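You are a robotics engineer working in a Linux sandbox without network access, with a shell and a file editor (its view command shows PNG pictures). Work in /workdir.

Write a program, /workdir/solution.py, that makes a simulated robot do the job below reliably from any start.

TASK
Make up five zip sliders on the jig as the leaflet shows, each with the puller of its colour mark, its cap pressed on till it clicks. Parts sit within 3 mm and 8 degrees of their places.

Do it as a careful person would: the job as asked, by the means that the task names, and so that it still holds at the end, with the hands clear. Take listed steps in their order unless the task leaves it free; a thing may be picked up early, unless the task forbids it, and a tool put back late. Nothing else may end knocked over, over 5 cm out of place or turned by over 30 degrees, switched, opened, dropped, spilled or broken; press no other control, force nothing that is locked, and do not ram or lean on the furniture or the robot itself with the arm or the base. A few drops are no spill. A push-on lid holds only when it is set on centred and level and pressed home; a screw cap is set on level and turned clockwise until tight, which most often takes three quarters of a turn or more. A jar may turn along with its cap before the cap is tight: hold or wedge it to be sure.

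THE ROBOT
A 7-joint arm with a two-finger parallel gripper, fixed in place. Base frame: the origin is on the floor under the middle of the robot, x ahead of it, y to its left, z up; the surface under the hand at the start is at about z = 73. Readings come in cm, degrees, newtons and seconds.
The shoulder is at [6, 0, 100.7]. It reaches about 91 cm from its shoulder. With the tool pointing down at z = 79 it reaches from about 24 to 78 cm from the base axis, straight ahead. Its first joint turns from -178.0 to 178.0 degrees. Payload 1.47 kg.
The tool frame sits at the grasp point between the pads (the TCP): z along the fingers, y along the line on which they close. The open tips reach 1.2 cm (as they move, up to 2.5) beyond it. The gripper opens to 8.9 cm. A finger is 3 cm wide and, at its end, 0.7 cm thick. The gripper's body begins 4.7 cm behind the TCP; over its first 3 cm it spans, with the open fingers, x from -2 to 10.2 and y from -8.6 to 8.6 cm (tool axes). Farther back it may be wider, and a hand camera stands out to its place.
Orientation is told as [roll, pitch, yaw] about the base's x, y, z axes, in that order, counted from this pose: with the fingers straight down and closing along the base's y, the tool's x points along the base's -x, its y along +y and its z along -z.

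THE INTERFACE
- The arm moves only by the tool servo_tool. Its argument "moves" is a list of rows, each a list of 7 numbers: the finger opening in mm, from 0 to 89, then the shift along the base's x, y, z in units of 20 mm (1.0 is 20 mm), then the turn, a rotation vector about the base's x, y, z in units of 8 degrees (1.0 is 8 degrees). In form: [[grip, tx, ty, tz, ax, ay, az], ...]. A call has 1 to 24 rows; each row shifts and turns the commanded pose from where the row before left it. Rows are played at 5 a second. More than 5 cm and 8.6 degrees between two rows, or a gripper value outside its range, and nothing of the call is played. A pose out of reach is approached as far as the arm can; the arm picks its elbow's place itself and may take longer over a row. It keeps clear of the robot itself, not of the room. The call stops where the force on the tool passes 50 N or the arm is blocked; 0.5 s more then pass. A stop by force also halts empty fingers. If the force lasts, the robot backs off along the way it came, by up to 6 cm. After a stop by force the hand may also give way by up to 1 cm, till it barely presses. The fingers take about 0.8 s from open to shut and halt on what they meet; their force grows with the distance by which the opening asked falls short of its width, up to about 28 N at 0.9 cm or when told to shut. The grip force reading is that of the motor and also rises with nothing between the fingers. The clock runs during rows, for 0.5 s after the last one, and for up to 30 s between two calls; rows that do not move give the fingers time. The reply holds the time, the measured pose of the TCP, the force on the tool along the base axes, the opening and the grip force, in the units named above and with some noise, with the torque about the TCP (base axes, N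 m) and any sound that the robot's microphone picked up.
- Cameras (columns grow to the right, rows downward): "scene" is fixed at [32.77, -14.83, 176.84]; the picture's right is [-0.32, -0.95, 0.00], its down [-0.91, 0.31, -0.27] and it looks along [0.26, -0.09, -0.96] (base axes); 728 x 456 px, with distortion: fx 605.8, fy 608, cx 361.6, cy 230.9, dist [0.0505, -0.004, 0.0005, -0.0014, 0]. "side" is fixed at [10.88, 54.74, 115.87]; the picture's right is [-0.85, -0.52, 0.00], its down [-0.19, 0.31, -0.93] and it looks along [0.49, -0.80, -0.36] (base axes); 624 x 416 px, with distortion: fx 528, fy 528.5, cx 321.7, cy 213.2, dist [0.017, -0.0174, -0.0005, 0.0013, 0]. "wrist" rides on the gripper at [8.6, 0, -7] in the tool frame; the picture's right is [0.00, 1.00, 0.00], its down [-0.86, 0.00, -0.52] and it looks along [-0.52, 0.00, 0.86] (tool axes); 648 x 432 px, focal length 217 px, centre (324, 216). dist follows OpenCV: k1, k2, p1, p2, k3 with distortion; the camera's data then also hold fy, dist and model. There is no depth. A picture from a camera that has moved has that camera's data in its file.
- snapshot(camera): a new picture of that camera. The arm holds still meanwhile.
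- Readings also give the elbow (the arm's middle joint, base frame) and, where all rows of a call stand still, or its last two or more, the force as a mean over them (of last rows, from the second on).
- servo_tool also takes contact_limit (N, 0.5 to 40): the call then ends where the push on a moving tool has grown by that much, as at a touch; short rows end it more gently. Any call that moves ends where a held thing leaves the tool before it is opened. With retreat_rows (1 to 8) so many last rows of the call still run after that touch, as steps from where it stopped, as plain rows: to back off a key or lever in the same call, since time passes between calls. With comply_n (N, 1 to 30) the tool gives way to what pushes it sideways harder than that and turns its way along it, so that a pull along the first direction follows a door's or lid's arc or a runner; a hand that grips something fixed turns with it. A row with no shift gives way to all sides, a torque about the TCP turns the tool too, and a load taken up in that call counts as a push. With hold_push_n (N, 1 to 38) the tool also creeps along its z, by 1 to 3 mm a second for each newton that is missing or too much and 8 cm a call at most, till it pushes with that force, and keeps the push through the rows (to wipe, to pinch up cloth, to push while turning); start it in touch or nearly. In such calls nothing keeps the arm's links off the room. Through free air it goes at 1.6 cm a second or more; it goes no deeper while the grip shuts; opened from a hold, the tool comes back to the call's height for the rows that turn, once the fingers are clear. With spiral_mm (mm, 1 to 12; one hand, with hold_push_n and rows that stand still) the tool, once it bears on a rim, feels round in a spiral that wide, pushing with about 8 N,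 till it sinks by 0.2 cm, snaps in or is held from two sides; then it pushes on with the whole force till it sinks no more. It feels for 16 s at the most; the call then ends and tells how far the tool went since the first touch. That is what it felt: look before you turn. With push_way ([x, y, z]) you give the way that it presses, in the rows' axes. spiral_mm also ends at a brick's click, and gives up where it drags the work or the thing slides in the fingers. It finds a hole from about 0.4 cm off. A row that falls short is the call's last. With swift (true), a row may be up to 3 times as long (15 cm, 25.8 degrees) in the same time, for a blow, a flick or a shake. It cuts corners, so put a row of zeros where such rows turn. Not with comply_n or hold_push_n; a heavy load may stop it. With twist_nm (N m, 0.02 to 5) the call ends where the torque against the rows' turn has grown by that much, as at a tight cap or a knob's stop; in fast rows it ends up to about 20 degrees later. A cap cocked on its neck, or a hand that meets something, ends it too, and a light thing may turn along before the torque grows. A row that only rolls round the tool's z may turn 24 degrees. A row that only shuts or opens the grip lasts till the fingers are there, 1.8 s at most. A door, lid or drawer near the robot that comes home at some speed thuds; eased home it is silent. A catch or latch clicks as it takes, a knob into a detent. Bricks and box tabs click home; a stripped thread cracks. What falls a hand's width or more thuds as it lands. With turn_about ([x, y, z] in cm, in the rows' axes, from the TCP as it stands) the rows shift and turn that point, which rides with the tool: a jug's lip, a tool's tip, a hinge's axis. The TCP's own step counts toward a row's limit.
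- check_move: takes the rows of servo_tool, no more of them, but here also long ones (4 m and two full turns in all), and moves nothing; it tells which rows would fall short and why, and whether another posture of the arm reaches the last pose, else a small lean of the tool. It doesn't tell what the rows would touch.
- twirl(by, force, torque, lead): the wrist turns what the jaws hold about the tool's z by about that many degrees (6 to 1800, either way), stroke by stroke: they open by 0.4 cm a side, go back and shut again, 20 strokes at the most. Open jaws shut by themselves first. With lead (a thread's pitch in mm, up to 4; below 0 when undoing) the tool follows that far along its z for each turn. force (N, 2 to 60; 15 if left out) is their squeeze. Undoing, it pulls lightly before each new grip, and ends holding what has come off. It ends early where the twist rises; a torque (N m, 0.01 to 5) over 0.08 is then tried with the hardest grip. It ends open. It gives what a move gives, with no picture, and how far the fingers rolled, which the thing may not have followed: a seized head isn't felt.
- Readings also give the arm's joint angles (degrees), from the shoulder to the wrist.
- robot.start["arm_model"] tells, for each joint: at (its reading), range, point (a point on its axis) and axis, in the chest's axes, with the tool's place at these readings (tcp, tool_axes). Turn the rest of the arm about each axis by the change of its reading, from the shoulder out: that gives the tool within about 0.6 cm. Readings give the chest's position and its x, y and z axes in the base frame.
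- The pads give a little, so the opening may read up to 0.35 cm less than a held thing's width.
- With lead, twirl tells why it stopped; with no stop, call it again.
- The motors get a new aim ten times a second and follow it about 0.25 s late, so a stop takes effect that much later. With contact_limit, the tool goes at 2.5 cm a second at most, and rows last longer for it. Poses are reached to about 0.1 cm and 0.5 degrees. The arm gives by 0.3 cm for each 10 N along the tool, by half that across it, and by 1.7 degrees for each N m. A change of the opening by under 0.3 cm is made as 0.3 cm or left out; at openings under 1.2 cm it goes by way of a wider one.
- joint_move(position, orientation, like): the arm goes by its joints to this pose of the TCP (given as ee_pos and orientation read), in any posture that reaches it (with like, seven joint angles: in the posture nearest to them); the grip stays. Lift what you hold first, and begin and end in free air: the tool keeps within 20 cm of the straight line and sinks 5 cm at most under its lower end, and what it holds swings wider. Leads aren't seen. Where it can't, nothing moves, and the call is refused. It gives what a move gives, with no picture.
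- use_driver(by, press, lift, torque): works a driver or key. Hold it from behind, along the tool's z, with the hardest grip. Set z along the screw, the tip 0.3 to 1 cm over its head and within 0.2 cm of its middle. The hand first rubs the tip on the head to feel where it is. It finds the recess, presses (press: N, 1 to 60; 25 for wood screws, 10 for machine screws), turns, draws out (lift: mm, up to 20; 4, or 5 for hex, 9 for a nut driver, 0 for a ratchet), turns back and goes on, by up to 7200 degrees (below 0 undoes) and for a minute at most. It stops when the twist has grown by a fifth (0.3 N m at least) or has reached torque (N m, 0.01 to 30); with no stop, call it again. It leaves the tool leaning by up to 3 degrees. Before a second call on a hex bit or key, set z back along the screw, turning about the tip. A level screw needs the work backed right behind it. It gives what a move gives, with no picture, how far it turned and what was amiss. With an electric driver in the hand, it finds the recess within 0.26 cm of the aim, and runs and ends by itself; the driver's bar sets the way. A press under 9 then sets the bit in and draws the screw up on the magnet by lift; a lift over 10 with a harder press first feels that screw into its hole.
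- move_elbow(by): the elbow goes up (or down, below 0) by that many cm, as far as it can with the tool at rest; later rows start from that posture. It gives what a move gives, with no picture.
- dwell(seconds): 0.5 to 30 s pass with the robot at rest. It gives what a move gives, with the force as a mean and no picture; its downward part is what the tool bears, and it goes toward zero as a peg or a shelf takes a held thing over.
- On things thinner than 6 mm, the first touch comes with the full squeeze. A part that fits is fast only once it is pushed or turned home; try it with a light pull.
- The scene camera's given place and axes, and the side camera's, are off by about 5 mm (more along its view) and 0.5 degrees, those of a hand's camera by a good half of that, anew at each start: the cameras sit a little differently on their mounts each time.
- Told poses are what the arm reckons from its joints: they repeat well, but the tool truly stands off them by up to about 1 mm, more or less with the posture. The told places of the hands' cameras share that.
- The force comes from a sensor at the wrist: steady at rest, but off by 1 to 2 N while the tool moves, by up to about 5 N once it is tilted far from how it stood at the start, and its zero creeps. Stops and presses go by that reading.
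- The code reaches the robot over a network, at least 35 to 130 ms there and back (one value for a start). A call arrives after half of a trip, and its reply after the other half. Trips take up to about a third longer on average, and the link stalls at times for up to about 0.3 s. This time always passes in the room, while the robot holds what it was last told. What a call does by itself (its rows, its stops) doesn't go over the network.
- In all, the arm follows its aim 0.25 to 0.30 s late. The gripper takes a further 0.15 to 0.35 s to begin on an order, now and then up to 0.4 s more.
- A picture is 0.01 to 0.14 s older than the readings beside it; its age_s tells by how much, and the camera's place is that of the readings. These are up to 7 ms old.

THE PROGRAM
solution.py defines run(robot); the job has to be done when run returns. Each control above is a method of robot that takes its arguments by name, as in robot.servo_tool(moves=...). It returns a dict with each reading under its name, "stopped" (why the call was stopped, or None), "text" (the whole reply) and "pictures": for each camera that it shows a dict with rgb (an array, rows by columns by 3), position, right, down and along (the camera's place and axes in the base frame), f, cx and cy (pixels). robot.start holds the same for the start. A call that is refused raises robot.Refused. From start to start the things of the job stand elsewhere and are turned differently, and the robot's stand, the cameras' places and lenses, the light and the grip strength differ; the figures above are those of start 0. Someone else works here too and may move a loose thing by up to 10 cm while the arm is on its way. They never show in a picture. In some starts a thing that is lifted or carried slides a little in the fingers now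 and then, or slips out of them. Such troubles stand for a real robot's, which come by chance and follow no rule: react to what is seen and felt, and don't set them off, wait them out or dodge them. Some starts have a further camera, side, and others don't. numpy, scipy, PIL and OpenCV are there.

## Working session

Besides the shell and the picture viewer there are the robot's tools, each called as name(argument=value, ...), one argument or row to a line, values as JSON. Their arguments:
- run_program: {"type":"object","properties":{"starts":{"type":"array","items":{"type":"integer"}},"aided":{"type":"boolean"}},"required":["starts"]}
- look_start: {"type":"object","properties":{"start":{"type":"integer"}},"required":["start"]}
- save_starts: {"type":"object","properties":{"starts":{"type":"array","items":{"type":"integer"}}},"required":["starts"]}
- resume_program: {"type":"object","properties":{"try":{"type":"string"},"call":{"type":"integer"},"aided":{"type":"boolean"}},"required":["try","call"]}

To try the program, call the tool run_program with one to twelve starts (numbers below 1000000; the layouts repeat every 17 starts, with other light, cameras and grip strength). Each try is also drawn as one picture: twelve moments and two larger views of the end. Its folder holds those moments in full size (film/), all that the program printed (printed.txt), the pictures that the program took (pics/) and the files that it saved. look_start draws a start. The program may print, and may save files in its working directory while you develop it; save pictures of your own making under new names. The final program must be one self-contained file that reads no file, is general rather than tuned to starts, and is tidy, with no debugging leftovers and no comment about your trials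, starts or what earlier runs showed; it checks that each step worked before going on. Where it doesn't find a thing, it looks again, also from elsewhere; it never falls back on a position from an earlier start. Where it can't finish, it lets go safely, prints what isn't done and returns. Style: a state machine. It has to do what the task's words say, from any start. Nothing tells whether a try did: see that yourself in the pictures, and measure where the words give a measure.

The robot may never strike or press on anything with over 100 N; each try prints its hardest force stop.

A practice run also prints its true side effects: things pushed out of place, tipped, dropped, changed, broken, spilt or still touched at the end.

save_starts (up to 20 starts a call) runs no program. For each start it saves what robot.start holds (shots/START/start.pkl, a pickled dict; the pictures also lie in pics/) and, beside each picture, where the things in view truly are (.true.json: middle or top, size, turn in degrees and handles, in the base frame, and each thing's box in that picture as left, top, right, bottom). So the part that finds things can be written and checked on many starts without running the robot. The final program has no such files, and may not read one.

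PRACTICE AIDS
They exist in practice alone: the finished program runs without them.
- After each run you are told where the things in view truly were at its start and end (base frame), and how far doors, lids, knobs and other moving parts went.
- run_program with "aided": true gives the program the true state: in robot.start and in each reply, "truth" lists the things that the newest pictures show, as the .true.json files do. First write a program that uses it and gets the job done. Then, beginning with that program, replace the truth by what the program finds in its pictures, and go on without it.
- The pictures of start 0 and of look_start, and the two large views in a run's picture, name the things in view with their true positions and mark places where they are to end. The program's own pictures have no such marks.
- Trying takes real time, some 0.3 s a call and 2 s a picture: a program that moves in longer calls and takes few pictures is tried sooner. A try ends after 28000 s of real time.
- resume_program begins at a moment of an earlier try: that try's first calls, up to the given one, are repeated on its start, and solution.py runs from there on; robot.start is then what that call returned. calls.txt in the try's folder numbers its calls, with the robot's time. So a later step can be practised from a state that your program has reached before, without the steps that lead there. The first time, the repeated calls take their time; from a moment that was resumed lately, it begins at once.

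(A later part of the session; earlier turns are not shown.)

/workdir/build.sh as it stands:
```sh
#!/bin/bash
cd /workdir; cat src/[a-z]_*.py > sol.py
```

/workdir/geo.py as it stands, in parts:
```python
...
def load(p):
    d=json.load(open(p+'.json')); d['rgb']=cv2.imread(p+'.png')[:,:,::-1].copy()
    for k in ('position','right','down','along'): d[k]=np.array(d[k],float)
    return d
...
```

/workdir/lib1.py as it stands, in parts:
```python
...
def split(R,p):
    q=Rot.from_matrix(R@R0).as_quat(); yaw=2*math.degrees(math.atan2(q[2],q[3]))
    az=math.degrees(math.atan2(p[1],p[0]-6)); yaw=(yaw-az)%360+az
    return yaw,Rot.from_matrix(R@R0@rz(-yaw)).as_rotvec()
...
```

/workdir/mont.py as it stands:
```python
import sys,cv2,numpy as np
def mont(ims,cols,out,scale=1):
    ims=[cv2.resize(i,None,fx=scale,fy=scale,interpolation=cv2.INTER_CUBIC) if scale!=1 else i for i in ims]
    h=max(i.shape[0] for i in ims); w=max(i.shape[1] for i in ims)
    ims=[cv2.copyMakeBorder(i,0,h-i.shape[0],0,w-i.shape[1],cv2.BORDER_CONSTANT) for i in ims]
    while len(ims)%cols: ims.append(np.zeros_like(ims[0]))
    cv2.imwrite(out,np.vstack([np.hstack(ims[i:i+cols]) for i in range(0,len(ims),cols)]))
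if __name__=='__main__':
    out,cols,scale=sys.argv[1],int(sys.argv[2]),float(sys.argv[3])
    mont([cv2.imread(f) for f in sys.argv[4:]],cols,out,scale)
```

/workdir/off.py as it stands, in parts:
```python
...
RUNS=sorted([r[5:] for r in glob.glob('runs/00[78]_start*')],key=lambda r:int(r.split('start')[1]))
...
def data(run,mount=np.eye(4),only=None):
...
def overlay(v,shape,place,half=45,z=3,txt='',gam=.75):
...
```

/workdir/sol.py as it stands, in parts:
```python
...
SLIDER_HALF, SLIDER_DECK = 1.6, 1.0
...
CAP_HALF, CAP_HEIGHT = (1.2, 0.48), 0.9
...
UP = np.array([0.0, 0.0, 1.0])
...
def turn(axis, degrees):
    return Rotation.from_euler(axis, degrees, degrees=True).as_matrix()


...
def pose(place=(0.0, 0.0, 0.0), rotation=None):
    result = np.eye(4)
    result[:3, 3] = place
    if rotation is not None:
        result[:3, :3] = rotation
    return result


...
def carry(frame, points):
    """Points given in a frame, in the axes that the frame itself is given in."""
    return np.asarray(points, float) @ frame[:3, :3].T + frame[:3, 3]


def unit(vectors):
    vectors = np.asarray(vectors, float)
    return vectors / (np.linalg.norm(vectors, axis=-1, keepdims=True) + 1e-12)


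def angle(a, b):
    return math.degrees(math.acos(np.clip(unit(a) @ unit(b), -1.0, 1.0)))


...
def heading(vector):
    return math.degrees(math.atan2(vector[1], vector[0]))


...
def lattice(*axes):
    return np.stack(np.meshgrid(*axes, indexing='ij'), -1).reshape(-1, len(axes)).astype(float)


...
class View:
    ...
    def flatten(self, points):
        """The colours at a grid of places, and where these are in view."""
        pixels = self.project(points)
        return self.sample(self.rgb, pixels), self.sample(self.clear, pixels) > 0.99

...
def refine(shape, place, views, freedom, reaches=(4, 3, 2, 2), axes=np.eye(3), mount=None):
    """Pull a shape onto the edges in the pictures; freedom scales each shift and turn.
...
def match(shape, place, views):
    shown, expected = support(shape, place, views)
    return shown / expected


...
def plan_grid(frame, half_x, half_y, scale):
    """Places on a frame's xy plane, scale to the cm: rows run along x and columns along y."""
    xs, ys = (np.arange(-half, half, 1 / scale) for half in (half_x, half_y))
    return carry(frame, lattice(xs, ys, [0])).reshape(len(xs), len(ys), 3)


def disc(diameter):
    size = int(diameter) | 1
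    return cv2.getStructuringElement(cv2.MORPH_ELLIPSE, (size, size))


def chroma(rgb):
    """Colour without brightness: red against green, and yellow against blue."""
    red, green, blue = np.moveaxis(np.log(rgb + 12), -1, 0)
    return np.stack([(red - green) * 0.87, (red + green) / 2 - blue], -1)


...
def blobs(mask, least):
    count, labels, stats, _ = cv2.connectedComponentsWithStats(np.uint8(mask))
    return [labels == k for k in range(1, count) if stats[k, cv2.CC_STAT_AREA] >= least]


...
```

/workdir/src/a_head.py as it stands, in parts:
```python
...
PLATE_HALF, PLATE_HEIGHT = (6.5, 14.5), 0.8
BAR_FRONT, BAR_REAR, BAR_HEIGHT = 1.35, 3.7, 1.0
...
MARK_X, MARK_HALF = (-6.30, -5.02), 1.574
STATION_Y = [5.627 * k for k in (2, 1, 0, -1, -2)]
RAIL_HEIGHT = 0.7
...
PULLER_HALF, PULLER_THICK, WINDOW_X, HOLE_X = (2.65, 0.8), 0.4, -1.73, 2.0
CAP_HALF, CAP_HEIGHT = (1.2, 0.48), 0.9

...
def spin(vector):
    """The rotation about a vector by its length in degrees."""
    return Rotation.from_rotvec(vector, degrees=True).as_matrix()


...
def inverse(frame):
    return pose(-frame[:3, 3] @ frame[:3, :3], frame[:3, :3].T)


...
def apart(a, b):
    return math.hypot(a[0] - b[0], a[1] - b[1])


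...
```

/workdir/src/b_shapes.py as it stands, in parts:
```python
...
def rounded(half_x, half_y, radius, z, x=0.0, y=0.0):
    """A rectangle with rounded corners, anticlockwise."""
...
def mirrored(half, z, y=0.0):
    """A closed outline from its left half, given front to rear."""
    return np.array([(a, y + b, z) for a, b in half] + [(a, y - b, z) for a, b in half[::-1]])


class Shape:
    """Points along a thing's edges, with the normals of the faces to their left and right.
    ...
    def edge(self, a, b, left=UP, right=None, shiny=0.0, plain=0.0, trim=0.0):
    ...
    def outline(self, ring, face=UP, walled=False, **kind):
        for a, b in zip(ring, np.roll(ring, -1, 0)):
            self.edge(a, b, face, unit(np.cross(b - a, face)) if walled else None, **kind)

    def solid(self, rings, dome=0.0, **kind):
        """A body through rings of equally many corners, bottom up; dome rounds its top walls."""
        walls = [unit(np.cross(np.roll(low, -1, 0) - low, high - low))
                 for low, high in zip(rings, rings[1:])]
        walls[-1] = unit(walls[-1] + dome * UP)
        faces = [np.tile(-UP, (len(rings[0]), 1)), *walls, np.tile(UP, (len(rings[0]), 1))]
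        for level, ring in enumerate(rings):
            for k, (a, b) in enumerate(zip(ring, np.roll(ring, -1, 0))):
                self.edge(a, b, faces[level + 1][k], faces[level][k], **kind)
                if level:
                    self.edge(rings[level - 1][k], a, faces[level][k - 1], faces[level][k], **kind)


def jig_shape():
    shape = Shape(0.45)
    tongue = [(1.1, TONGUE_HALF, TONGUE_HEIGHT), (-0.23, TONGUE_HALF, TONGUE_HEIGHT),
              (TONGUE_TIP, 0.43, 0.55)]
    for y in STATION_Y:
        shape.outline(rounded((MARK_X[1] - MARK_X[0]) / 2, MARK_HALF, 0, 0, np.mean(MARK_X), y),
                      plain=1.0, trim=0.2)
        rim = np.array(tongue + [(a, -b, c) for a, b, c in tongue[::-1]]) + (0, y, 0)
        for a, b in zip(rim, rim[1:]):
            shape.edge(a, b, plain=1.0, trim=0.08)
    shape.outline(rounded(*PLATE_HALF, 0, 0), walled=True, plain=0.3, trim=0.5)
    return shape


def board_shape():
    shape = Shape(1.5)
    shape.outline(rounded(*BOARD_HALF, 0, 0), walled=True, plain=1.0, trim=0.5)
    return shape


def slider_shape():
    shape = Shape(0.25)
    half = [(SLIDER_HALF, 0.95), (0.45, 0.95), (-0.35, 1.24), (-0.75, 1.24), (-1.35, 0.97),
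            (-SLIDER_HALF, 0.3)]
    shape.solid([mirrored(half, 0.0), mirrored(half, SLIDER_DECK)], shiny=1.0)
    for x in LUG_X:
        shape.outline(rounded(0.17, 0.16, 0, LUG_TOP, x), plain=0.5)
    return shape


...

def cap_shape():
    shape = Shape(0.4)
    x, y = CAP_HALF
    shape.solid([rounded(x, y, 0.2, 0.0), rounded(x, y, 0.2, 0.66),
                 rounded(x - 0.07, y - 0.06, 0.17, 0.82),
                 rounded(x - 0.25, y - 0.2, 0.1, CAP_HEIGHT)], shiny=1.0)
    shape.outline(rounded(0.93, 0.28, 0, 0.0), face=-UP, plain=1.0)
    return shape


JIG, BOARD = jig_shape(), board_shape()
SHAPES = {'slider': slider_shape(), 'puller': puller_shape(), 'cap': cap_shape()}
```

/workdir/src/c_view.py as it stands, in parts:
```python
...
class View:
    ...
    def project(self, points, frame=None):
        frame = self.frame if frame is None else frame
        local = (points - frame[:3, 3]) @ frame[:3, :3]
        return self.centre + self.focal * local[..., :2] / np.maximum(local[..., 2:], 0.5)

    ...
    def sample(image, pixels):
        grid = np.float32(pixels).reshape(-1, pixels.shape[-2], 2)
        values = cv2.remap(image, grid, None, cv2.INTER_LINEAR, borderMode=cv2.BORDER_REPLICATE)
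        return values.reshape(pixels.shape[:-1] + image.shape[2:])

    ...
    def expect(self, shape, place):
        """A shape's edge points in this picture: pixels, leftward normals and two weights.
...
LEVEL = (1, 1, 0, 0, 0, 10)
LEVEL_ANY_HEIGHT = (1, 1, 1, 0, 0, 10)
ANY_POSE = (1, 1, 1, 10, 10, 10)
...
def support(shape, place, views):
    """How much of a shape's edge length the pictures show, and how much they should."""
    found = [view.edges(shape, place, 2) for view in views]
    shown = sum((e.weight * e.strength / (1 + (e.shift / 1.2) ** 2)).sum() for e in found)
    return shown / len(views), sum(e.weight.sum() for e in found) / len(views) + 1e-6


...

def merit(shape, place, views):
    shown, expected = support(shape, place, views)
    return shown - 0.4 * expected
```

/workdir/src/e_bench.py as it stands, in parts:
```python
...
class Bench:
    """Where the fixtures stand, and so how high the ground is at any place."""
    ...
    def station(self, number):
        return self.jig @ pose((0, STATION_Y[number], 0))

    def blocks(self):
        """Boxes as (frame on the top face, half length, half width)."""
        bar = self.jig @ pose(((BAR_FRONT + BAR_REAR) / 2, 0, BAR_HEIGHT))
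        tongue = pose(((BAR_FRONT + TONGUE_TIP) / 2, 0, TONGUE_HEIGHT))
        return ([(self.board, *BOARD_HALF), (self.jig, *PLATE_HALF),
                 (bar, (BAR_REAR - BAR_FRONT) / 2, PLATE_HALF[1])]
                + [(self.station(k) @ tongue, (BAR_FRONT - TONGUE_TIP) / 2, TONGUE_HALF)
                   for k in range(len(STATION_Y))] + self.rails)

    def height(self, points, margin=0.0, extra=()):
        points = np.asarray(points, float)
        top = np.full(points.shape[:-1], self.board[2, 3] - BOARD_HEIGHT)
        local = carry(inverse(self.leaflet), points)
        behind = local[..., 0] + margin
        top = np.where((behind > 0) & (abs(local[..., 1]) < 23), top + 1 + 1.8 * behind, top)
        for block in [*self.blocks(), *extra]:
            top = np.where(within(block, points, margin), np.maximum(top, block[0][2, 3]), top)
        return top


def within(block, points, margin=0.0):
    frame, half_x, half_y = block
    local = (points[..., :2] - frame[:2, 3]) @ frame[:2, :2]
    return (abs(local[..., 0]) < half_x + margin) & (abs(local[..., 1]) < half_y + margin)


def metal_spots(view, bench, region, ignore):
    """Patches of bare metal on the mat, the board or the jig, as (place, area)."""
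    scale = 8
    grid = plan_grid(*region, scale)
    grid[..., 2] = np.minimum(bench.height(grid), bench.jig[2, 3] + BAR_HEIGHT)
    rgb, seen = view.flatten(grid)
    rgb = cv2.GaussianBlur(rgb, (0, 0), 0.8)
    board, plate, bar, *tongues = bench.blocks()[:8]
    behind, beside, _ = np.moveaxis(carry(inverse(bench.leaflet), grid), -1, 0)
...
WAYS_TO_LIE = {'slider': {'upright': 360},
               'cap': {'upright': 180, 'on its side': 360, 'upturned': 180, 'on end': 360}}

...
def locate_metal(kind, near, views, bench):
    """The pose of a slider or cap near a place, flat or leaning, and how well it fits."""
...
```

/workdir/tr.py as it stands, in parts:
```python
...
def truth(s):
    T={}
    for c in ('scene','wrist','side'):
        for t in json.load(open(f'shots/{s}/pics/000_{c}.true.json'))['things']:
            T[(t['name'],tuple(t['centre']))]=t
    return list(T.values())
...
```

```bash
cd /workdir && python - <<'E'
p='src/b_shapes.py'; s=open(p).read()
s=s.replace('''    def solid(self, rings, dome=0.0, **kind):
        """A body through rings of equally many corners, bottom up; dome rounds its top walls."""
        walls = [unit(np.cross(np.roll(low, -1, 0) - low, high - low))
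                 for low, high in zip(rings, rings[1:])]
        walls[-1] = unit(walls[-1] + dome * UP)
        faces = [np.tile(-UP, (len(rings[0]), 1)), *walls, np.tile(UP, (len(rings[0]), 1))]
        for level, ring in enumerate(rings):
            for k, (a, b) in enumerate(zip(ring, np.roll(ring, -1, 0))):
                self.edge(a, b, faces[level + 1][k], faces[level][k], **kind)
                if level:
                    self.edge(rings[level - 1][k], a, faces[level][k - 1], faces[level][k], **kind)
''','''    def prism(self, ring, height, **kind):
        ahead = np.roll(ring, -1, 0)
        walls = unit(np.cross(ahead - ring, UP))
        for k, (a, b) in enumerate(zip(ring, ahead)):
            self.edge(a, b, walls[k], -UP, **kind)
            self.edge(a, a + height * UP, walls[k - 1], walls[k], **kind)
            self.edge(a + height * UP, b + height * UP, UP, walls[k], **kind)
''')
s=s.replace("shape.solid([mirrored(half, 0.0), mirrored(half, SLIDER_DECK)], shiny=1.0)","shape.prism(mirrored(half, 0.0), SLIDER_DECK, shiny=1.0)")
s=s.replace("(0.45, 0.95), (-0.35, 1.24), (-0.75, 1.24), (-1.35, 0.97),","(0.5, 0.95), (-0.32, 1.25), (-0.8, 1.25), (-1.36, 0.98),")
a=s.index("def cap_shape"); b=s.index("JIG, BOARD =")
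s=s[:a]+'''def cap_shape():
    shape = Shape(0.2)
    shape.prism(rounded(CAP_HALF[0] - 0.02, CAP_HEIGHT / 2, 0, 0.0), CAP_HEIGHT, shiny=1.0, trim=0.08)
    return shape


def hollow_shape():
    shape = Shape(0.2)
    shape.outline(rounded(0.93, 0.28, 0, 0.0), face=-UP, plain=1.0)
    return shape


'''+s[b:]
s=s.replace("JIG, BOARD = jig_shape(), board_shape()","JIG, BOARD, HOLLOW = jig_shape(), board_shape(), hollow_shape()")
open(p,'w').write(s)
p='src/e_bench.py'; s=open(p).read()
s=s.replace("""'cap': {'upright': 180, 'on its side': 360, 'upturned': 180, 'on end': 360}}""","""'cap': {'upright': 180, 'on end': 90}}""")
open(p,'w').write(s)
E
./build.sh; cat > t11.py <<'E'
from off import *
B=pickle.load(open('bench.pkl','rb'));D=pickle.load(open('crops.pkl','rb')); E=[];ims=[];H=[]
for r,i,tr,near,F,V in D:
    if 'cap' not in tr['name']: continue
    j,m,b,l=B[r]; F=S.locate_metal('cap',near,V,S.Bench(j,b,l)); me,P,flat,ly=F[0]
    c=S.carry(P,[0,0,.45]); e=c-tr['centre']; dy=(S.heading(P[:3,0])-tr['yaw']+180)%180-90
    Ff=[f for f in F if f[2]]; mf=Ff[0][0] if Ff else -9
    hol=[max(S.match(S.HOLLOW,P@S.pose((0,0,.45),S.turn('x',90*k))@S.pose((0,0,-.45)),[v]) for v in V) for k in range(4)]
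    hol2=S.match(S.HOLLOW,P@S.pose((0,0,.9),S.turn('x',180)),V)
    if tr['tilt']==0: E.append([*e,dy,me,me-mf,hol2]); 
    if tr['tilt'] or not flat:
        print(r[9:].ljust(2),i,'T',tr['tilt'],'|',round(S.angle(P[:3,2],S.UP)),'slope',round(90-S.angle(P[:3,0],S.UP)),ly,'F' if flat else 'T',e,round(dy,1),'m %.1f flat %.1f'%(me,mf),np.array(hol),round(hol2,2))
        if 0<tr['tilt']<60: ims+=[overlay(v,S.SHAPES['cap'],P,half=36,z=3.5,txt=r[9:]) for v in V]
print(np.median(E,0),np.std(E,0),np.min(E,0),np.max(E,0),sep='\n')
mont(ims,6,'v/a.png')
E
python t11.py
```

```text
1  2 T 0 | 2 slope -1 upright T [-0.01  0.11  0.18] 0.0 m 3.4 flat 3.2 [0.   0.57 0.28 0.31] 0.24
2  1 T 46 | 40 slope -26 upright T [-0.11 -0.14  0.01] 19.6 m 1.9 flat -9.0 [0.   0.18 0.3  0.  ] 0.24
2  8 T 90 | 9 slope 1 upright T [ 0.09 -0.02  0.08] 0.4 m 3.5 flat 2.9 [0.   0.   0.2  0.67] 0.17
3  1 T 180 | 0 slope 0 upright F [ 0.09 -0.05  0.06] -0.7 m 1.2 flat 1.2 [0.   0.24 0.6  0.61] 0.47
4  6 T 0 | 1 slope 0 upright T [0.02 0.04 0.04] -0.1 m 3.9 flat 3.7 [0.   0.65 0.25 0.33] 0.21
7  1 T 0 | 2 slope 2 upright T [ 0.06 -0.02  0.16] -0.3 m 3.2 flat 3.0 [0.   0.43 0.23 0.46] 0.19
8  0 T 180 | 2 slope -2 upright T [ 0.08 -0.06  0.22] -0.5 m 1.6 flat 0.8 [0.   0.23 0.74 0.66] 0.57
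8  2 T 32 | 31 slope -31 upright T [-0.01  0.01  0.13] 0.9 m 3.1 flat 0.0 [0.   0.3  0.23 0.42] 0.17
9  0 T 24 | 22 slope -18 upright T [-0.06 -0.01 -0.05] 5.3 m 3.3 flat 1.9 [0.   0.48 0.18 0.57] 0.16
10 0 T 0 | 1 slope 0 upright T [-0.04  0.02  0.1 ] 0.1 m 3.2 flat 3.1 [0.   0.76 0.27 0.32] 0.2
10 1 T 0 | 3 slope 1 upright T [-0.06 -0.    0.05] -0.7 m 3.5 flat 3.4 [0.   0.9  0.24 0.3 ] 0.19
10 2 T 38 | 33 slope -31 upright T [ 0.03 -0.08  0.07] 4.4 m 2.1 flat 0.5 [0.   0.4  0.31 0.4 ] 0.25
10 6 T 0 | 1 slope 1 upright T [-0.04  0.01  0.03] -0.6 m 3.5 flat 3.3 [0.   0.   0.3  0.32] 0.26
11 0 T 0 | 1 slope -1 upright T [ 0.1  -0.12  0.13] 0.0 m 3.1 flat 3.1 [0.   0.31 0.2  0.3 ] 0.16
13 1 T 30 | 30 slope -30 upright T [-0.05  0.02  0.09] 0.1 m 3.0 flat 0.1 [0.   0.38 0.17 0.42] 0.16
13 2 T 0 | 2 slope 1 upright T [0.   0.05 0.08] -0.2 m 3.6 flat 3.5 [0.   0.89 0.26 0.32] 0.22
13 7 T 36 | 33 slope -23 upright T [ 0.09 -0.02  0.07] -11.6 m 1.9 flat 0.4 [0.   0.   0.3  0.26] 0.28
14 0 T 25 | 23 slope -20 upright T [-0.09 -0.02  0.06] 4.7 m 3.4 flat 1.5 [0.   0.41 0.16 0.49] 0.11
14 8 T 0 | 3 slope -3 upright T [-0.04 -0.02  0.12] 0.0 m 3.7 flat 3.6 [0.   0.82 0.26 0.3 ] 0.21
15 4 T 180 | 0 slope 0 upright F [0.07 0.09 0.13] -4.7 m 0.7 flat 0.7 [0.   0.4  0.6  0.54] 0.49
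16 6 T 180 | 0 slope 0 upright F [ 0.02 -0.03  0.1 ] -2.5 m 0.8 flat 0.8 [0.   0.5  0.65 0.62] 0.51
[ 0.03  0.01  0.1  -0.01  3.26  0.    0.21]
[0.04 0.05 0.03 0.31 0.31 0.05 0.03]
[-0.06 -0.12  0.03 -0.7   2.    0.    0.16]
[0.11 0.12 0.18 0.72 3.91 0.25 0.31]
```

View /workdir/v/a.png

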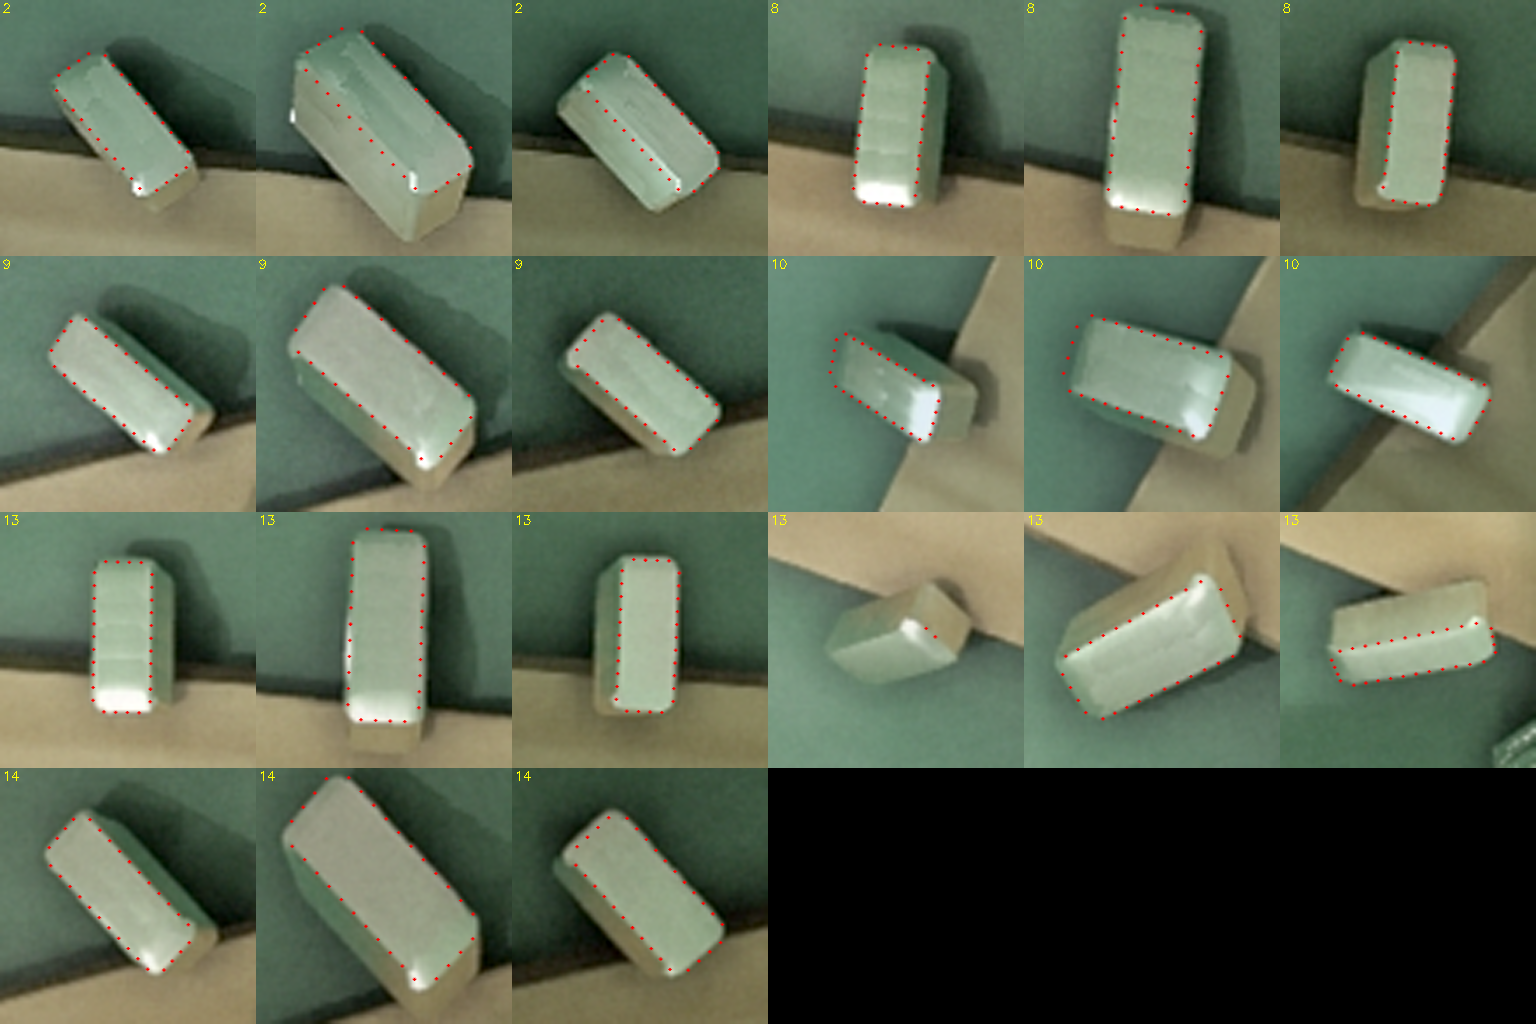

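```bash
cd /workdir && python - <<'E'
p='src/b_shapes.py'; s=open(p).read()
a=s.index("    def prism"); b=s.index("def jig_shape")
s=s[:a]+'''    def body(self, bottom, top, **kind):
        """A convex-walled body between two rings with equally many corners."""
        walls = unit(np.cross(np.roll(bottom, -1, 0) - bottom, top - bottom))
        for k in range(len(bottom)):
            self.edge(bottom[k - 1], bottom[k], walls[k - 1], -UP, **kind)
            self.edge(bottom[k], top[k], walls[k - 1], walls[k], **kind)
            self.edge(top[k - 1], top[k], UP, walls[k - 1], **kind)


'''+s[b:]
s=s.replace("shape.prism(mirrored(half, 0.0), SLIDER_DECK, shiny=1.0)","shape.body(mirrored(half, 0.0), mirrored(half, SLIDER_DECK), shiny=1.0)")
s=s.replace("shape.prism(rounded(CAP_HALF[0] - 0.02, CAP_HEIGHT / 2, 0, 0.0), CAP_HEIGHT, shiny=1.0, trim=0.08)","shape.body(rounded(1.25, 0.52, 0, 0.0), rounded(1.18, 0.45, 0, CAP_HEIGHT), shiny=1.0, trim=0.1)")
open(p,'w').write(s)
E
./build.sh; cat > t10.py <<'E'
from off import *
D=pickle.load(open('crops.pkl','rb')); B=pickle.load(open('bench.pkl','rb'))
def cap(q):
    x,y,x2,y2,h,hx,hy=q; sh=S.Shape(.2)
    sh.body(S.rounded(x,y,0,0),S.rounded(x2,y2,0,h),shiny=1.,trim=.12); sh.outline(S.rounded(hx,hy,0,0),face=-S.UP,plain=1.,trim=.05); return sh
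C=[];ims=[]
for r,i,tr,near,F,V in D:
    if 'cap' in tr['name'] and tr['tilt'] in(0,180,90):
        j,m,b,l=B[r]; P=[f for f in S.locate_metal('cap',near,V,S.Bench(j,b,l)) if f[2] and f[3]=='upright'][0][1]
        if len(ims)<150 and (tr['tilt'] or i%4==0):
            for sg in(1,-1):
                n=P[:3,1]*sg; v=max(V,key=lambda v:S.unit(v.eye-P[:3,3])@n); g=S.lattice(np.arange(1.2,-.4,-.025),np.arange(-1.6,1.6,.025)); g=np.stack([g[:,1],0*g[:,0]+.5*sg,g[:,0]],1).reshape(64,-1,3)
                a=90-S.angle(v.eye-P[:3,3],n)
                if a>17:
                    im=np.uint8(255*(v.flatten(S.carry(P,g))[0][:,:,::-1]/255)**.7).copy(); cv2.putText(im,'%d T%d'%(a,tr['tilt']),(0,10),0,.35,(0,0,255)); ims.append(im)
        if tr['tilt']==180: P=P@S.pose((0,0,.9),S.turn('x',180))
        if tr['tilt']!=90: C.append([P,V,15 if tr['tilt'] else 1])
q=np.array([1.25,.52,1.18,.45,.9,.93,.28]); st=np.full(7,.02)
def val(q): sh=cap(q); return np.average([S.match(sh,P,V) for P,V,w in C],weights=[c[2] for c in C])
for it in range(4):
    sh=cap(q)
    for c in C: c[0]=S.refine(sh,c[0],c[1],S.LEVEL,(3,2))
    b=val(q)
    for k in (0,1,2,3,5,6):
        for s in(1,-1):
            while True:
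                q2=q.copy(); q2[k]+=s*st[k]*(1 if it<2 else .5); v=val(q2)
                if v<=b+1e-4: break
                q,b=q2,v
    print(q.round(3).tolist(),round(b,3))
mont(ims,8,'v/a.png',1.5)
E
python t10.py
```

```text
[1.23, 0.52, 1.18, 0.45, 0.9, 0.99, 0.32] 0.82
[1.23, 0.52, 1.18, 0.45, 0.9, 0.99, 0.34] 0.823
[1.23, 0.52, 1.19, 0.46, 0.9, 0.99, 0.33] 0.833
[1.23, 0.52, 1.19, 0.46, 0.9, 0.99, 0.33] 0.833
```

View /workdir/v/a.png

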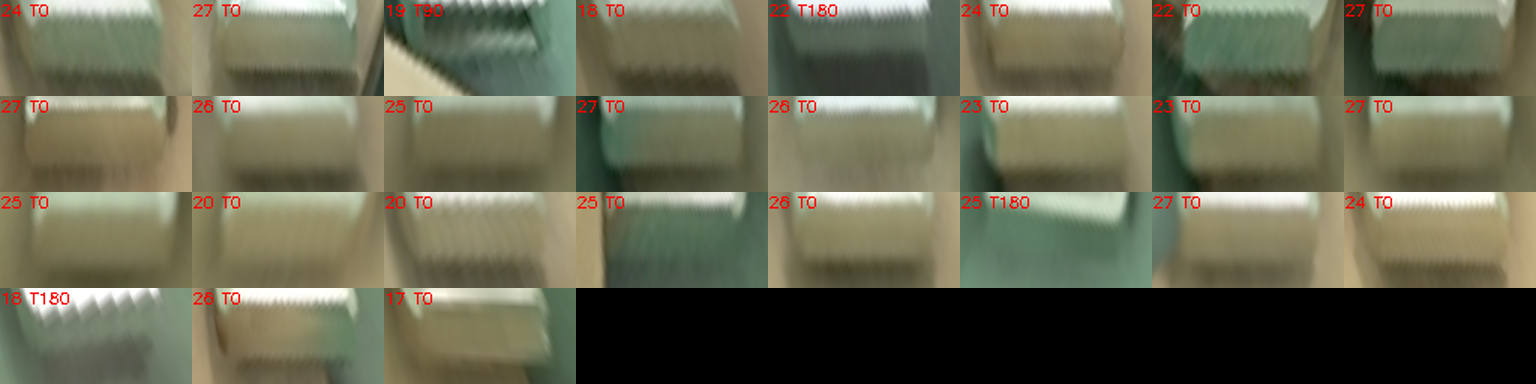

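```bash
cd /workdir && python - <<'E'
p='src/b_shapes.py'; s=open(p).read()
a=s.index("def cap_shape"); b=s.index("JIG, BOARD, HOLLOW =")
s=s[:a]+'''def cap_shape():
    shape = Shape(0.2)
    shape.body(rounded(*CAP_HALF, 0, 0.0), rounded(1.19, 0.46, 0, CAP_HEIGHT), shiny=1.0, trim=0.12)
    shape.outline(rounded(0.99, 0.33, 0, 0.0), face=-UP, plain=1.0, trim=0.05)
    return shape


'''+s[b:]
s=s.replace("JIG, BOARD, HOLLOW = jig_shape(), board_shape(), hollow_shape()","JIG, BOARD = jig_shape(), board_shape()")
open(p,'w').write(s)
p='src/a_head.py'; s=open(p).read()
s=s.replace("CAP_HALF, CAP_HEIGHT = (1.2, 0.48), 0.9","CAP_HALF, CAP_HEIGHT = (1.23, 0.52), 0.9")
open(p,'w').write(s)
p='src/e_bench.py'; s=open(p).read()
a=s.index("def metal_spots"); 
s=s[:a]+'''def ground_picture(view, bench, region, scale):
    """A region as seen from above: its places, their colours, and where the ground is in view."""
    grid = plan_grid(*region, scale)
    grid[..., 2] = np.minimum(bench.height(grid), bench.jig[2, 3] + BAR_HEIGHT)
    rgb, seen = view.flatten(grid)
    behind, beside, _ = np.moveaxis(carry(inverse(bench.leaflet), grid), -1, 0)
    seen &= (behind < -0.5) | (abs(beside) > 40 + 1.5 * behind)
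    return grid, cv2.GaussianBlur(rgb, (0, 0), 0.8), seen


def ground_colours(bench, grid, colour, seen):
    """The usual colours of the board and of the mat, as far as they are in view."""
    board, plate = (within(block, grid) for block in bench.blocks()[:2])
    return [np.median(colour[side], 0) for side in (seen & board & ~plate, seen & ~board)
            if side.sum() > 500]


def spots(view, grid, mask, scale, areas):
    """The patches of a mask as (place, area), taken to stand a little above the ground."""
    mask = cv2.morphologyEx(np.uint8(mask), cv2.MORPH_OPEN, disc(3))
    found = []
    for blob in blobs(cv2.morphologyEx(mask, cv2.MORPH_CLOSE, disc(5)), areas[0] * scale ** 2):
        place = grid[blob].mean(0)
        place += (view.eye - place) * 0.9 / (view.eye[2] - place[2])
        if blob.sum() < areas[1] * scale ** 2:
            found.append((place, blob.sum() / scale ** 2))
    return found


def metal_spots(view, bench, region, ignore):
    """Patches of bare metal on the mat, the board or the jig."""
    scale = 8
    grid, rgb, seen = ground_picture(view, bench, region, scale)
    _, plate, bar, *tongues = bench.blocks()[:3 + len(STATION_Y)]
    for block in [*tongues, *ignore]:
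        seen &= ~within(block, grid, 0.7)
    shine, colour = np.log(np.minimum(rgb[..., 0], rgb[..., 2]) + 12), chroma(rgb)
    metal = seen & ~within(plate, grid, 0.7)
    for usual in ground_colours(bench, grid, colour, seen):
        metal &= colour @ usual < 0.62 * usual @ usual
    metal &= cv2.morphologyEx(shine, cv2.MORPH_TOPHAT, disc(3.6 * scale)) > 0.2
    for face in (within(plate, grid, -0.3) & ~within(bar, grid, 0.7), within(bar, grid, -0.3)):
        plain = face & seen & ~within(bench.marks(), grid, 0.3)
        floor = cv2.erode(np.where(plain, shine, 9).astype(np.float32), disc(3.2 * scale))
        floor = cv2.dilate(np.where(plain, floor, 0).astype(np.float32), disc(3.6 * scale))
        metal |= face & seen & (floor > 0) & (shine > floor + 0.35)
    return spots(view, grid, metal, scale, (0.45, 20))


def colour_of(points, views):
    """The colour at some places, from the view in which glare washes it out least."""
    seen = [view.flatten(points[None]) for view in views]
    return max((np.median(chroma(rgb[clear]), 0) for rgb, clear in seen if clear.mean() > 0.5),
               key=np.linalg.norm, default=np.zeros(2))


def mark_colours(views, bench):
    patch = lattice(np.mean(MARK_X) + np.linspace(-0.3, 0.3, 3), np.linspace(-1, 1, 5), [0])
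    return np.array([colour_of(carry(bench.station(k), patch), views) for k in range(len(STATION_Y))])


def likest(colour, marks):
    """Which mark a colour is most like, by hue."""
    return np.argmax(unit(colour * (2.5, 1)) @ unit(marks * (2.5, 1)).T, -1)


def puller_spots(view, bench, region, marks, number):
    """Patches of one mark's colour, other than the mark itself."""
    scale = 6
    grid, rgb, seen = ground_picture(view, bench, region, scale)
    colour = chroma(rgb)
    mask = seen & (likest(colour, marks) == number) & (rgb.max(2) > 30)
    mask &= ~within((bench.station(number) @ pose((np.mean(MARK_X), 0, 0)), 0.9, 1.9), grid)
    for usual in [np.zeros(2), *ground_colours(bench, grid, colour, seen)]:
        gap = marks[number] - usual
        mask &= (colour - usual) @ gap > 0.4 * gap @ gap
    return spots(view, grid, mask, scale, (2.0, 18))


# ---------------------------------------------------------------- a close look at a part

@dataclass
class Fit:
    kind: str
    place: np.ndarray
    flat: bool
    merit: float
    match: float

    @property
    def middle(self):
        return carry(self.place, (0, 0, HEIGHT[self.kind] / 2))

    @property
    def upright(self):
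        return self.flat and self.place[2, 2] > 0.9


HEIGHT = {'slider': SLIDER_DECK, 'puller': PULLER_THICK, 'cap': CAP_HEIGHT}
WAYS_TO_LIE = {'slider': [(np.eye(3), 360)],
               'puller': [(np.eye(3), 360)],
               'cap': [(np.eye(3), 180), (turn('x', 180), 180), (turn('y', 90), 90)]}


def resting(kind, rotation, middle, ground):
    """The pose of a part with its middle over a place and its lowest point on the ground."""
    points = SHAPES[kind].points @ rotation.T
    return pose((*(middle[:2] - (points.min(0) + points.max(0))[:2] / 2), ground - points[:, 2].min()),
                rotation)


def stances(kind, near, bench):
    """How a part may rest near a place, as (lean, height of the ground, freedom of the fit)."""
    ring = np.array([turn('z', a)[:, 0] for a in range(0, 360, 15)])
    around = np.concatenate([near + share * ring * (3.0 if kind == 'puller' else 1.9)
                             for share in (0.5, 1.0)])
    ground = np.minimum(bench.height(around), bench.jig[2, 3] + BAR_HEIGHT)
    levels = np.unique(ground.round(2))
    found = [(np.eye(3), level, LEVEL) for level in levels]
    if kind == 'puller':
        found.append((np.eye(3), levels[0] + RAIL_HEIGHT, LEVEL_ANY_HEIGHT))
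    if len(levels) > 1:
        hinge = unit(np.cross((ground - ground.mean()) @ (around - near), UP))
        found += [(spin(hinge * tilt), levels[0], ANY_POSE)
                  for tilt in ((10, 20) if kind == 'puller' else (16, 30, 44))]
    return found


def slopes(view, kind):
    """Which way the picture brightens at each pixel, scaled to under one."""
    image = np.log(view.metal + 12) if kind != 'puller' else -np.linalg.norm(chroma(view.rgb), axis=2)
    slope = np.stack(np.gradient(cv2.GaussianBlur(image, (0, 0), 1.6))[::-1], -1)
    return slope / (np.linalg.norm(slope, axis=2, keepdims=True) + 0.05)


def locate(kind, near, views, bench):
    """The pose of a part near a place: a coarse search of ways to rest, the best then refined."""
    shape = SHAPES[kind]
    shifts = lattice(*[np.arange(-0.6, 0.61, 0.15)] * 2, [0])
    images = [(view, slopes(view, kind), view.project(near + shifts) - view.project(near))
              for view in views]

    def best_shift(guess):
        score = np.zeros(len(shifts))
        for view, slope, move in images:
            pixels, normals, shiny, plain = view.expect(shape, guess)
            weight = plain if kind == 'puller' else shiny
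            lit = abs(weight) > 0.02
            if lit.any():
                rise = (view.sample(slope, pixels[lit] + move[:, None]) * normals[lit]).sum(2)
                score += (abs(rise) if kind == 'puller' else rise) @ weight[lit] - 0.2 * abs(weight).sum()
        return score.max(), pose(shifts[score.argmax()]) @ guess

    guesses = []
    for (lying, span), (lean, level, freedom) in itertools.product(WAYS_TO_LIE[kind],
                                                                   stances(kind, near, bench)):
        turns = [best_shift(resting(kind, lean @ turn('z', yaw) @ lying, near, level))
                 for yaw in range(0, span, 6 if kind == 'puller' else 12)]
        turns.sort(key=lambda guess: -guess[0])
        guesses += [(score, guess, freedom) for score, guess in turns[:4 if kind == 'puller' else 2]]
    least = max(guess[0] for guess in guesses)
    fits = []
    for score, guess, freedom in guesses:
        if score >= least - 0.5 * abs(least):
            place = refine(shape, guess, views, freedom)
            shown, expected = support(shape, place, views)
            flat = freedom != ANY_POSE
            fits.append(Fit(kind, place, flat, shown - 0.4 * expected + 0.7 * flat, shown / expected))
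    return max(fits, key=lambda fit: fit.merit)


def hollowness(place, side, views):
    """How much darker the upper half of a cap's side wall is than the lower: high if it is open."""
    outward = place[:3, 1] * side
    view = max(views, key=lambda view: unit(view.eye - place[:3, 3]) @ outward)
    wall = lattice(np.linspace(0.15, 0.8, 14), [CAP_HALF[1] * side], np.linspace(-0.7, 0.7, 12))
    rgb, _ = view.flatten(carry(place, wall[:, ::-1]).reshape(14, 12, 3))
    light = np.log(rgb.mean((1, 2)) + 8)
    return (np.maximum.accumulate(light) - light).max()


'''
s=s.replace('''    def blocks(self):''','''    def marks(self):
        return self.jig @ pose((MARK_X[0], 0, 0)), MARK_X[1] - MARK_X[0], PLATE_HALF[1]

    def blocks(self):''')
s=s.replace("(abs(local[..., 1]) < 23)","(abs(local[..., 1]) < 40)")
open(p,'w').write(s)
p='src/c_view.py'; s=open(p).read()
a=s.index("def merit"); s=s[:a]
open(p,'w').write(s)
E
./build.sh; cat > t11.py <<'E'
from off import *
import tr as TR
B=pickle.load(open('bench.pkl','rb'));D=pickle.load(open('crops.pkl','rb')); E=[];ims=[];H=[]
for r,i,tr,near,F,V in D:
    j,m,b,l=B[r]; kind=tr['name'].split()[-1]; f=S.locate(kind,near,V,S.Bench(j,b,l)); P=f.place
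    o=S.locate('cap' if kind=='slider' else 'slider',near,V,S.Bench(j,b,l)); H.append((kind,f.match,f.merit,o.match,o.merit))
    if kind=='slider':
        if f.flat!=(tr['tilt']==0): print('slider flat?',r,i)
        continue
    hol=[S.hollowness(P,s,V) for s in(1,-1)]
    if tr['tilt']==0: E.append([f.merit,f.match,max(hol)])
    if tr['tilt'] or not f.upright: print(r[9:].ljust(2),i,'T',tr['tilt'],'|',round(S.angle(P[:3,2],S.UP)),f.flat,f.middle-tr['centre'],'%.1f %.2f'%(f.merit,f.match),np.array(hol))
print(np.median(E,0),np.min(E,0),np.max(E,0))
for k in('slider','cap'): a=np.array([h[1:] for h in H if h[0]==k]); print(k,a.min(0),a.max(0),(a[:,0]-a[:,2]).min(),(a[:,1]-a[:,3]).min())
for r in RUNS:
    j,m,b,l=B[r]; d=data(r,m,only=('pul','survey','cal','first')); bench=S.Bench(j,b,l); marks=S.mark_colours(d['survey']+d['cal'][:1],bench)
    T={t['name'].split()[0]:t for t in TR.truth(int(r[9:])) if 'puller' in t['name']}; out=[]
    for n,name in enumerate('red yellow green blue orange'.split()):
        sp=[x for v in d['survey']+d['first'] for x in S.puller_spots(v,bench,(b,25,49),marks,n)]
        c=np.array(T[name]['centre']); good=[x for x in sp if S.apart(x[0],c)<2]; bad=[(*(x[0]-j[:3,3])[:2].round().tolist(),round(x[1])) for x in sp if S.apart(x[0],c)>=2]
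        near=np.average([x[0] for x in good],0,[x[1] for x in good]); V=d['pul'][(n in(1,4)):][:1]+d['survey'][2:]
        f=S.locate('puller',near,V,bench); col=S.colour_of(S.carry(f.place,S.lattice(np.linspace(-.8,1.3,5),[-.4,0,.4],[.4])),V)
        out.append('%d%s %.2f %.2f %.0f %.2f%s'%(len(good),bad or '',S.apart(f.middle,c),f.middle[2]-c[2],S.heading(f.place[:3,0]),f.match,'' if S.likest(col,marks)==n else ' COL'))
    print(r[9:].ljust(2),' | '.join(out))
print(marks)
E
time python t11.py
```

```text
2  1 T 46 | 40 False [-0.11 -0.13  0.02] 1.8 0.76 [0.02 0.95]
2  8 T 90 | 0 True [ 0.01 -0.05  0.01] 3.2 0.76 [0.   0.63]
3  1 T 180 | 180 True [ 0.04 -0.02  0.06] 6.5 0.84 [0.67 0.48]
8  0 T 180 | 180 True [ 0.03 -0.03  0.1 ] 6.0 0.81 [0.69 0.46]
8  2 T 32 | 31 False [-0.01  0.01  0.13] 3.2 0.86 [0.07 0.  ]
9  0 T 24 | 24 False [-0.07  0.   -0.04] 3.4 0.89 [0.01 0.1 ]
10 2 T 38 | 33 False [ 0.03 -0.08  0.08] 2.0 0.76 [0.05 0.02]
13 1 T 30 | 30 False [-0.05  0.02  0.09] 3.0 0.83 [0.11 0.04]
13 7 T 36 | 35 False [ 0.1  -0.    0.06] 1.6 0.89 [0.68 0.  ]
14 0 T 25 | 25 False [-0.11 -0.01  0.08] 3.5 0.88 [0.01 0.04]
15 4 T 180 | 180 True [0.02 0.09 0.13] 5.8 0.79 [0.75 0.02]
16 6 T 180 | 180 True [ 0.01 -0.01  0.1 ] 6.3 0.83 [0.39 0.45]
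[3.99 0.85 0.  ] [2.68 0.68 0.  ] [4.36 0.91 0.13]
slider [0.75 3.54 0.31 0.04] [0.91 8.09 0.54 0.85] 0.30443990289955924 3.011104355683095
cap [ 0.68  1.64  0.14 -3.  ] [0.91 6.54 0.4  0.02] 0.43233918186490083 2.6159646912694843
1  3 0.09 0.06 3 0.79 | 3 0.09 0.11 -1 0.90 | 1 0.05 -0.06 2 0.79 | 3 0.14 0.01 0 0.84 | 2 0.07 0.13 2 0.82
2  3 0.05 0.09 3 0.84 | 3 0.05 0.05 -1 0.93 | 1 0.16 -0.02 2 0.82 | 3 0.07 0.04 -0 0.89 | 2 0.08 0.03 2 0.88
3  3 0.01 0.03 3 0.80 | 3 0.02 -0.06 -1 0.91 | 1 0.14 -0.12 2 0.78 | 3 0.02 0.01 0 0.83 | 2 0.07 -0.00 2 0.83
4  3 0.04 0.04 3 0.83 | 3 0.04 0.03 -1 0.91 | 1 0.15 -0.08 2 0.82 | 3 0.07 0.00 -0 0.85 | 2 0.06 0.00 2 0.88
6  3 0.06 0.10 3 0.83 | 3 0.04 0.04 -1 0.91 | 1 0.04 0.05 0 0.60 | 3 0.06 0.04 0 0.84 | 2 0.06 0.11 2 0.86
7  3 0.04 0.13 3 0.71 | 3 0.05 0.09 -1 0.84 | 1 0.15 -0.04 2 0.69 | 3 0.01 0.06 -0 0.79 | 2 0.07 0.11 2 0.78
8  3 0.05 0.07 3 0.82 | 3 0.04 0.07 -1 0.92 | 1 0.09 -0.08 2 0.79 | 3 0.06 0.06 -0 0.83 | 2 0.04 0.05 2 0.87
9  3 0.06 0.00 3 0.81 | 3 0.05 -0.03 -1 0.90 | 1 0.10 -0.17 2 0.79 | 3 0.09 -0.02 -0 0.85 | 2 0.02 -0.03 3 0.83
10 3 0.08 -0.00 3 0.80 | 3 0.09 -0.02 -1 0.91 | 1 0.16 -0.12 2 0.78 | 3 0.12 -0.03 -0 0.86 | 2 0.07 0.00 2 0.83
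11 3 0.09 0.07 3 0.73 | 3 0.08 0.04 -1 0.86 | 1 0.23 -0.04 2 0.72 | 3 0.06 -0.02 0 0.82 | 2 0.14 0.10 2 0.77
12 3 0.16 0.04 3 0.71 | 3 0.12 0.03 -1 0.82 | 1 0.06 -0.06 2 0.71 | 3 0.18 -0.00 0 0.78 | 2 0.11 0.12 2 0.68
13 3 0.06 0.08 3 0.82 | 3 0.06 0.07 -1 0.91 | 1 0.08 -0.06 2 0.80 | 3 0.06 0.05 -0 0.86 | 2 0.06 0.08 2 0.86
14 3 0.06 -0.01 3 0.80 | 3 0.06 -0.03 -1 0.91 | 1 0.16 -0.09 2 0.78 | 3 0.09 -0.02 0 0.85 | 2 0.05 0.02 2 0.81
15 3 0.08 0.11 3 0.76 | 3 0.06 0.12 -1 0.89 | 1 0.12 -0.10 2 0.78 | 3 0.08 0.08 0 0.83 | 2 0.04 0.07 2 0.84
16 3 0.04 0.01 3 0.82 | 3 0.01 0.02 -1 0.91 | 1 0.81 -1.05 2 0.53 | 3 0.06 -0.02 0 0.86 | 2 0.06 0.07 2 0.85
[[ 0.87  0.75]
 [ 0.13  1.49]
 [-0.62  0.3 ]
 [-0.4  -0.65]
 [ 0.52  1.23]]
real	0m59.148s
user	1m18.893s
sys	0m0.710s
```

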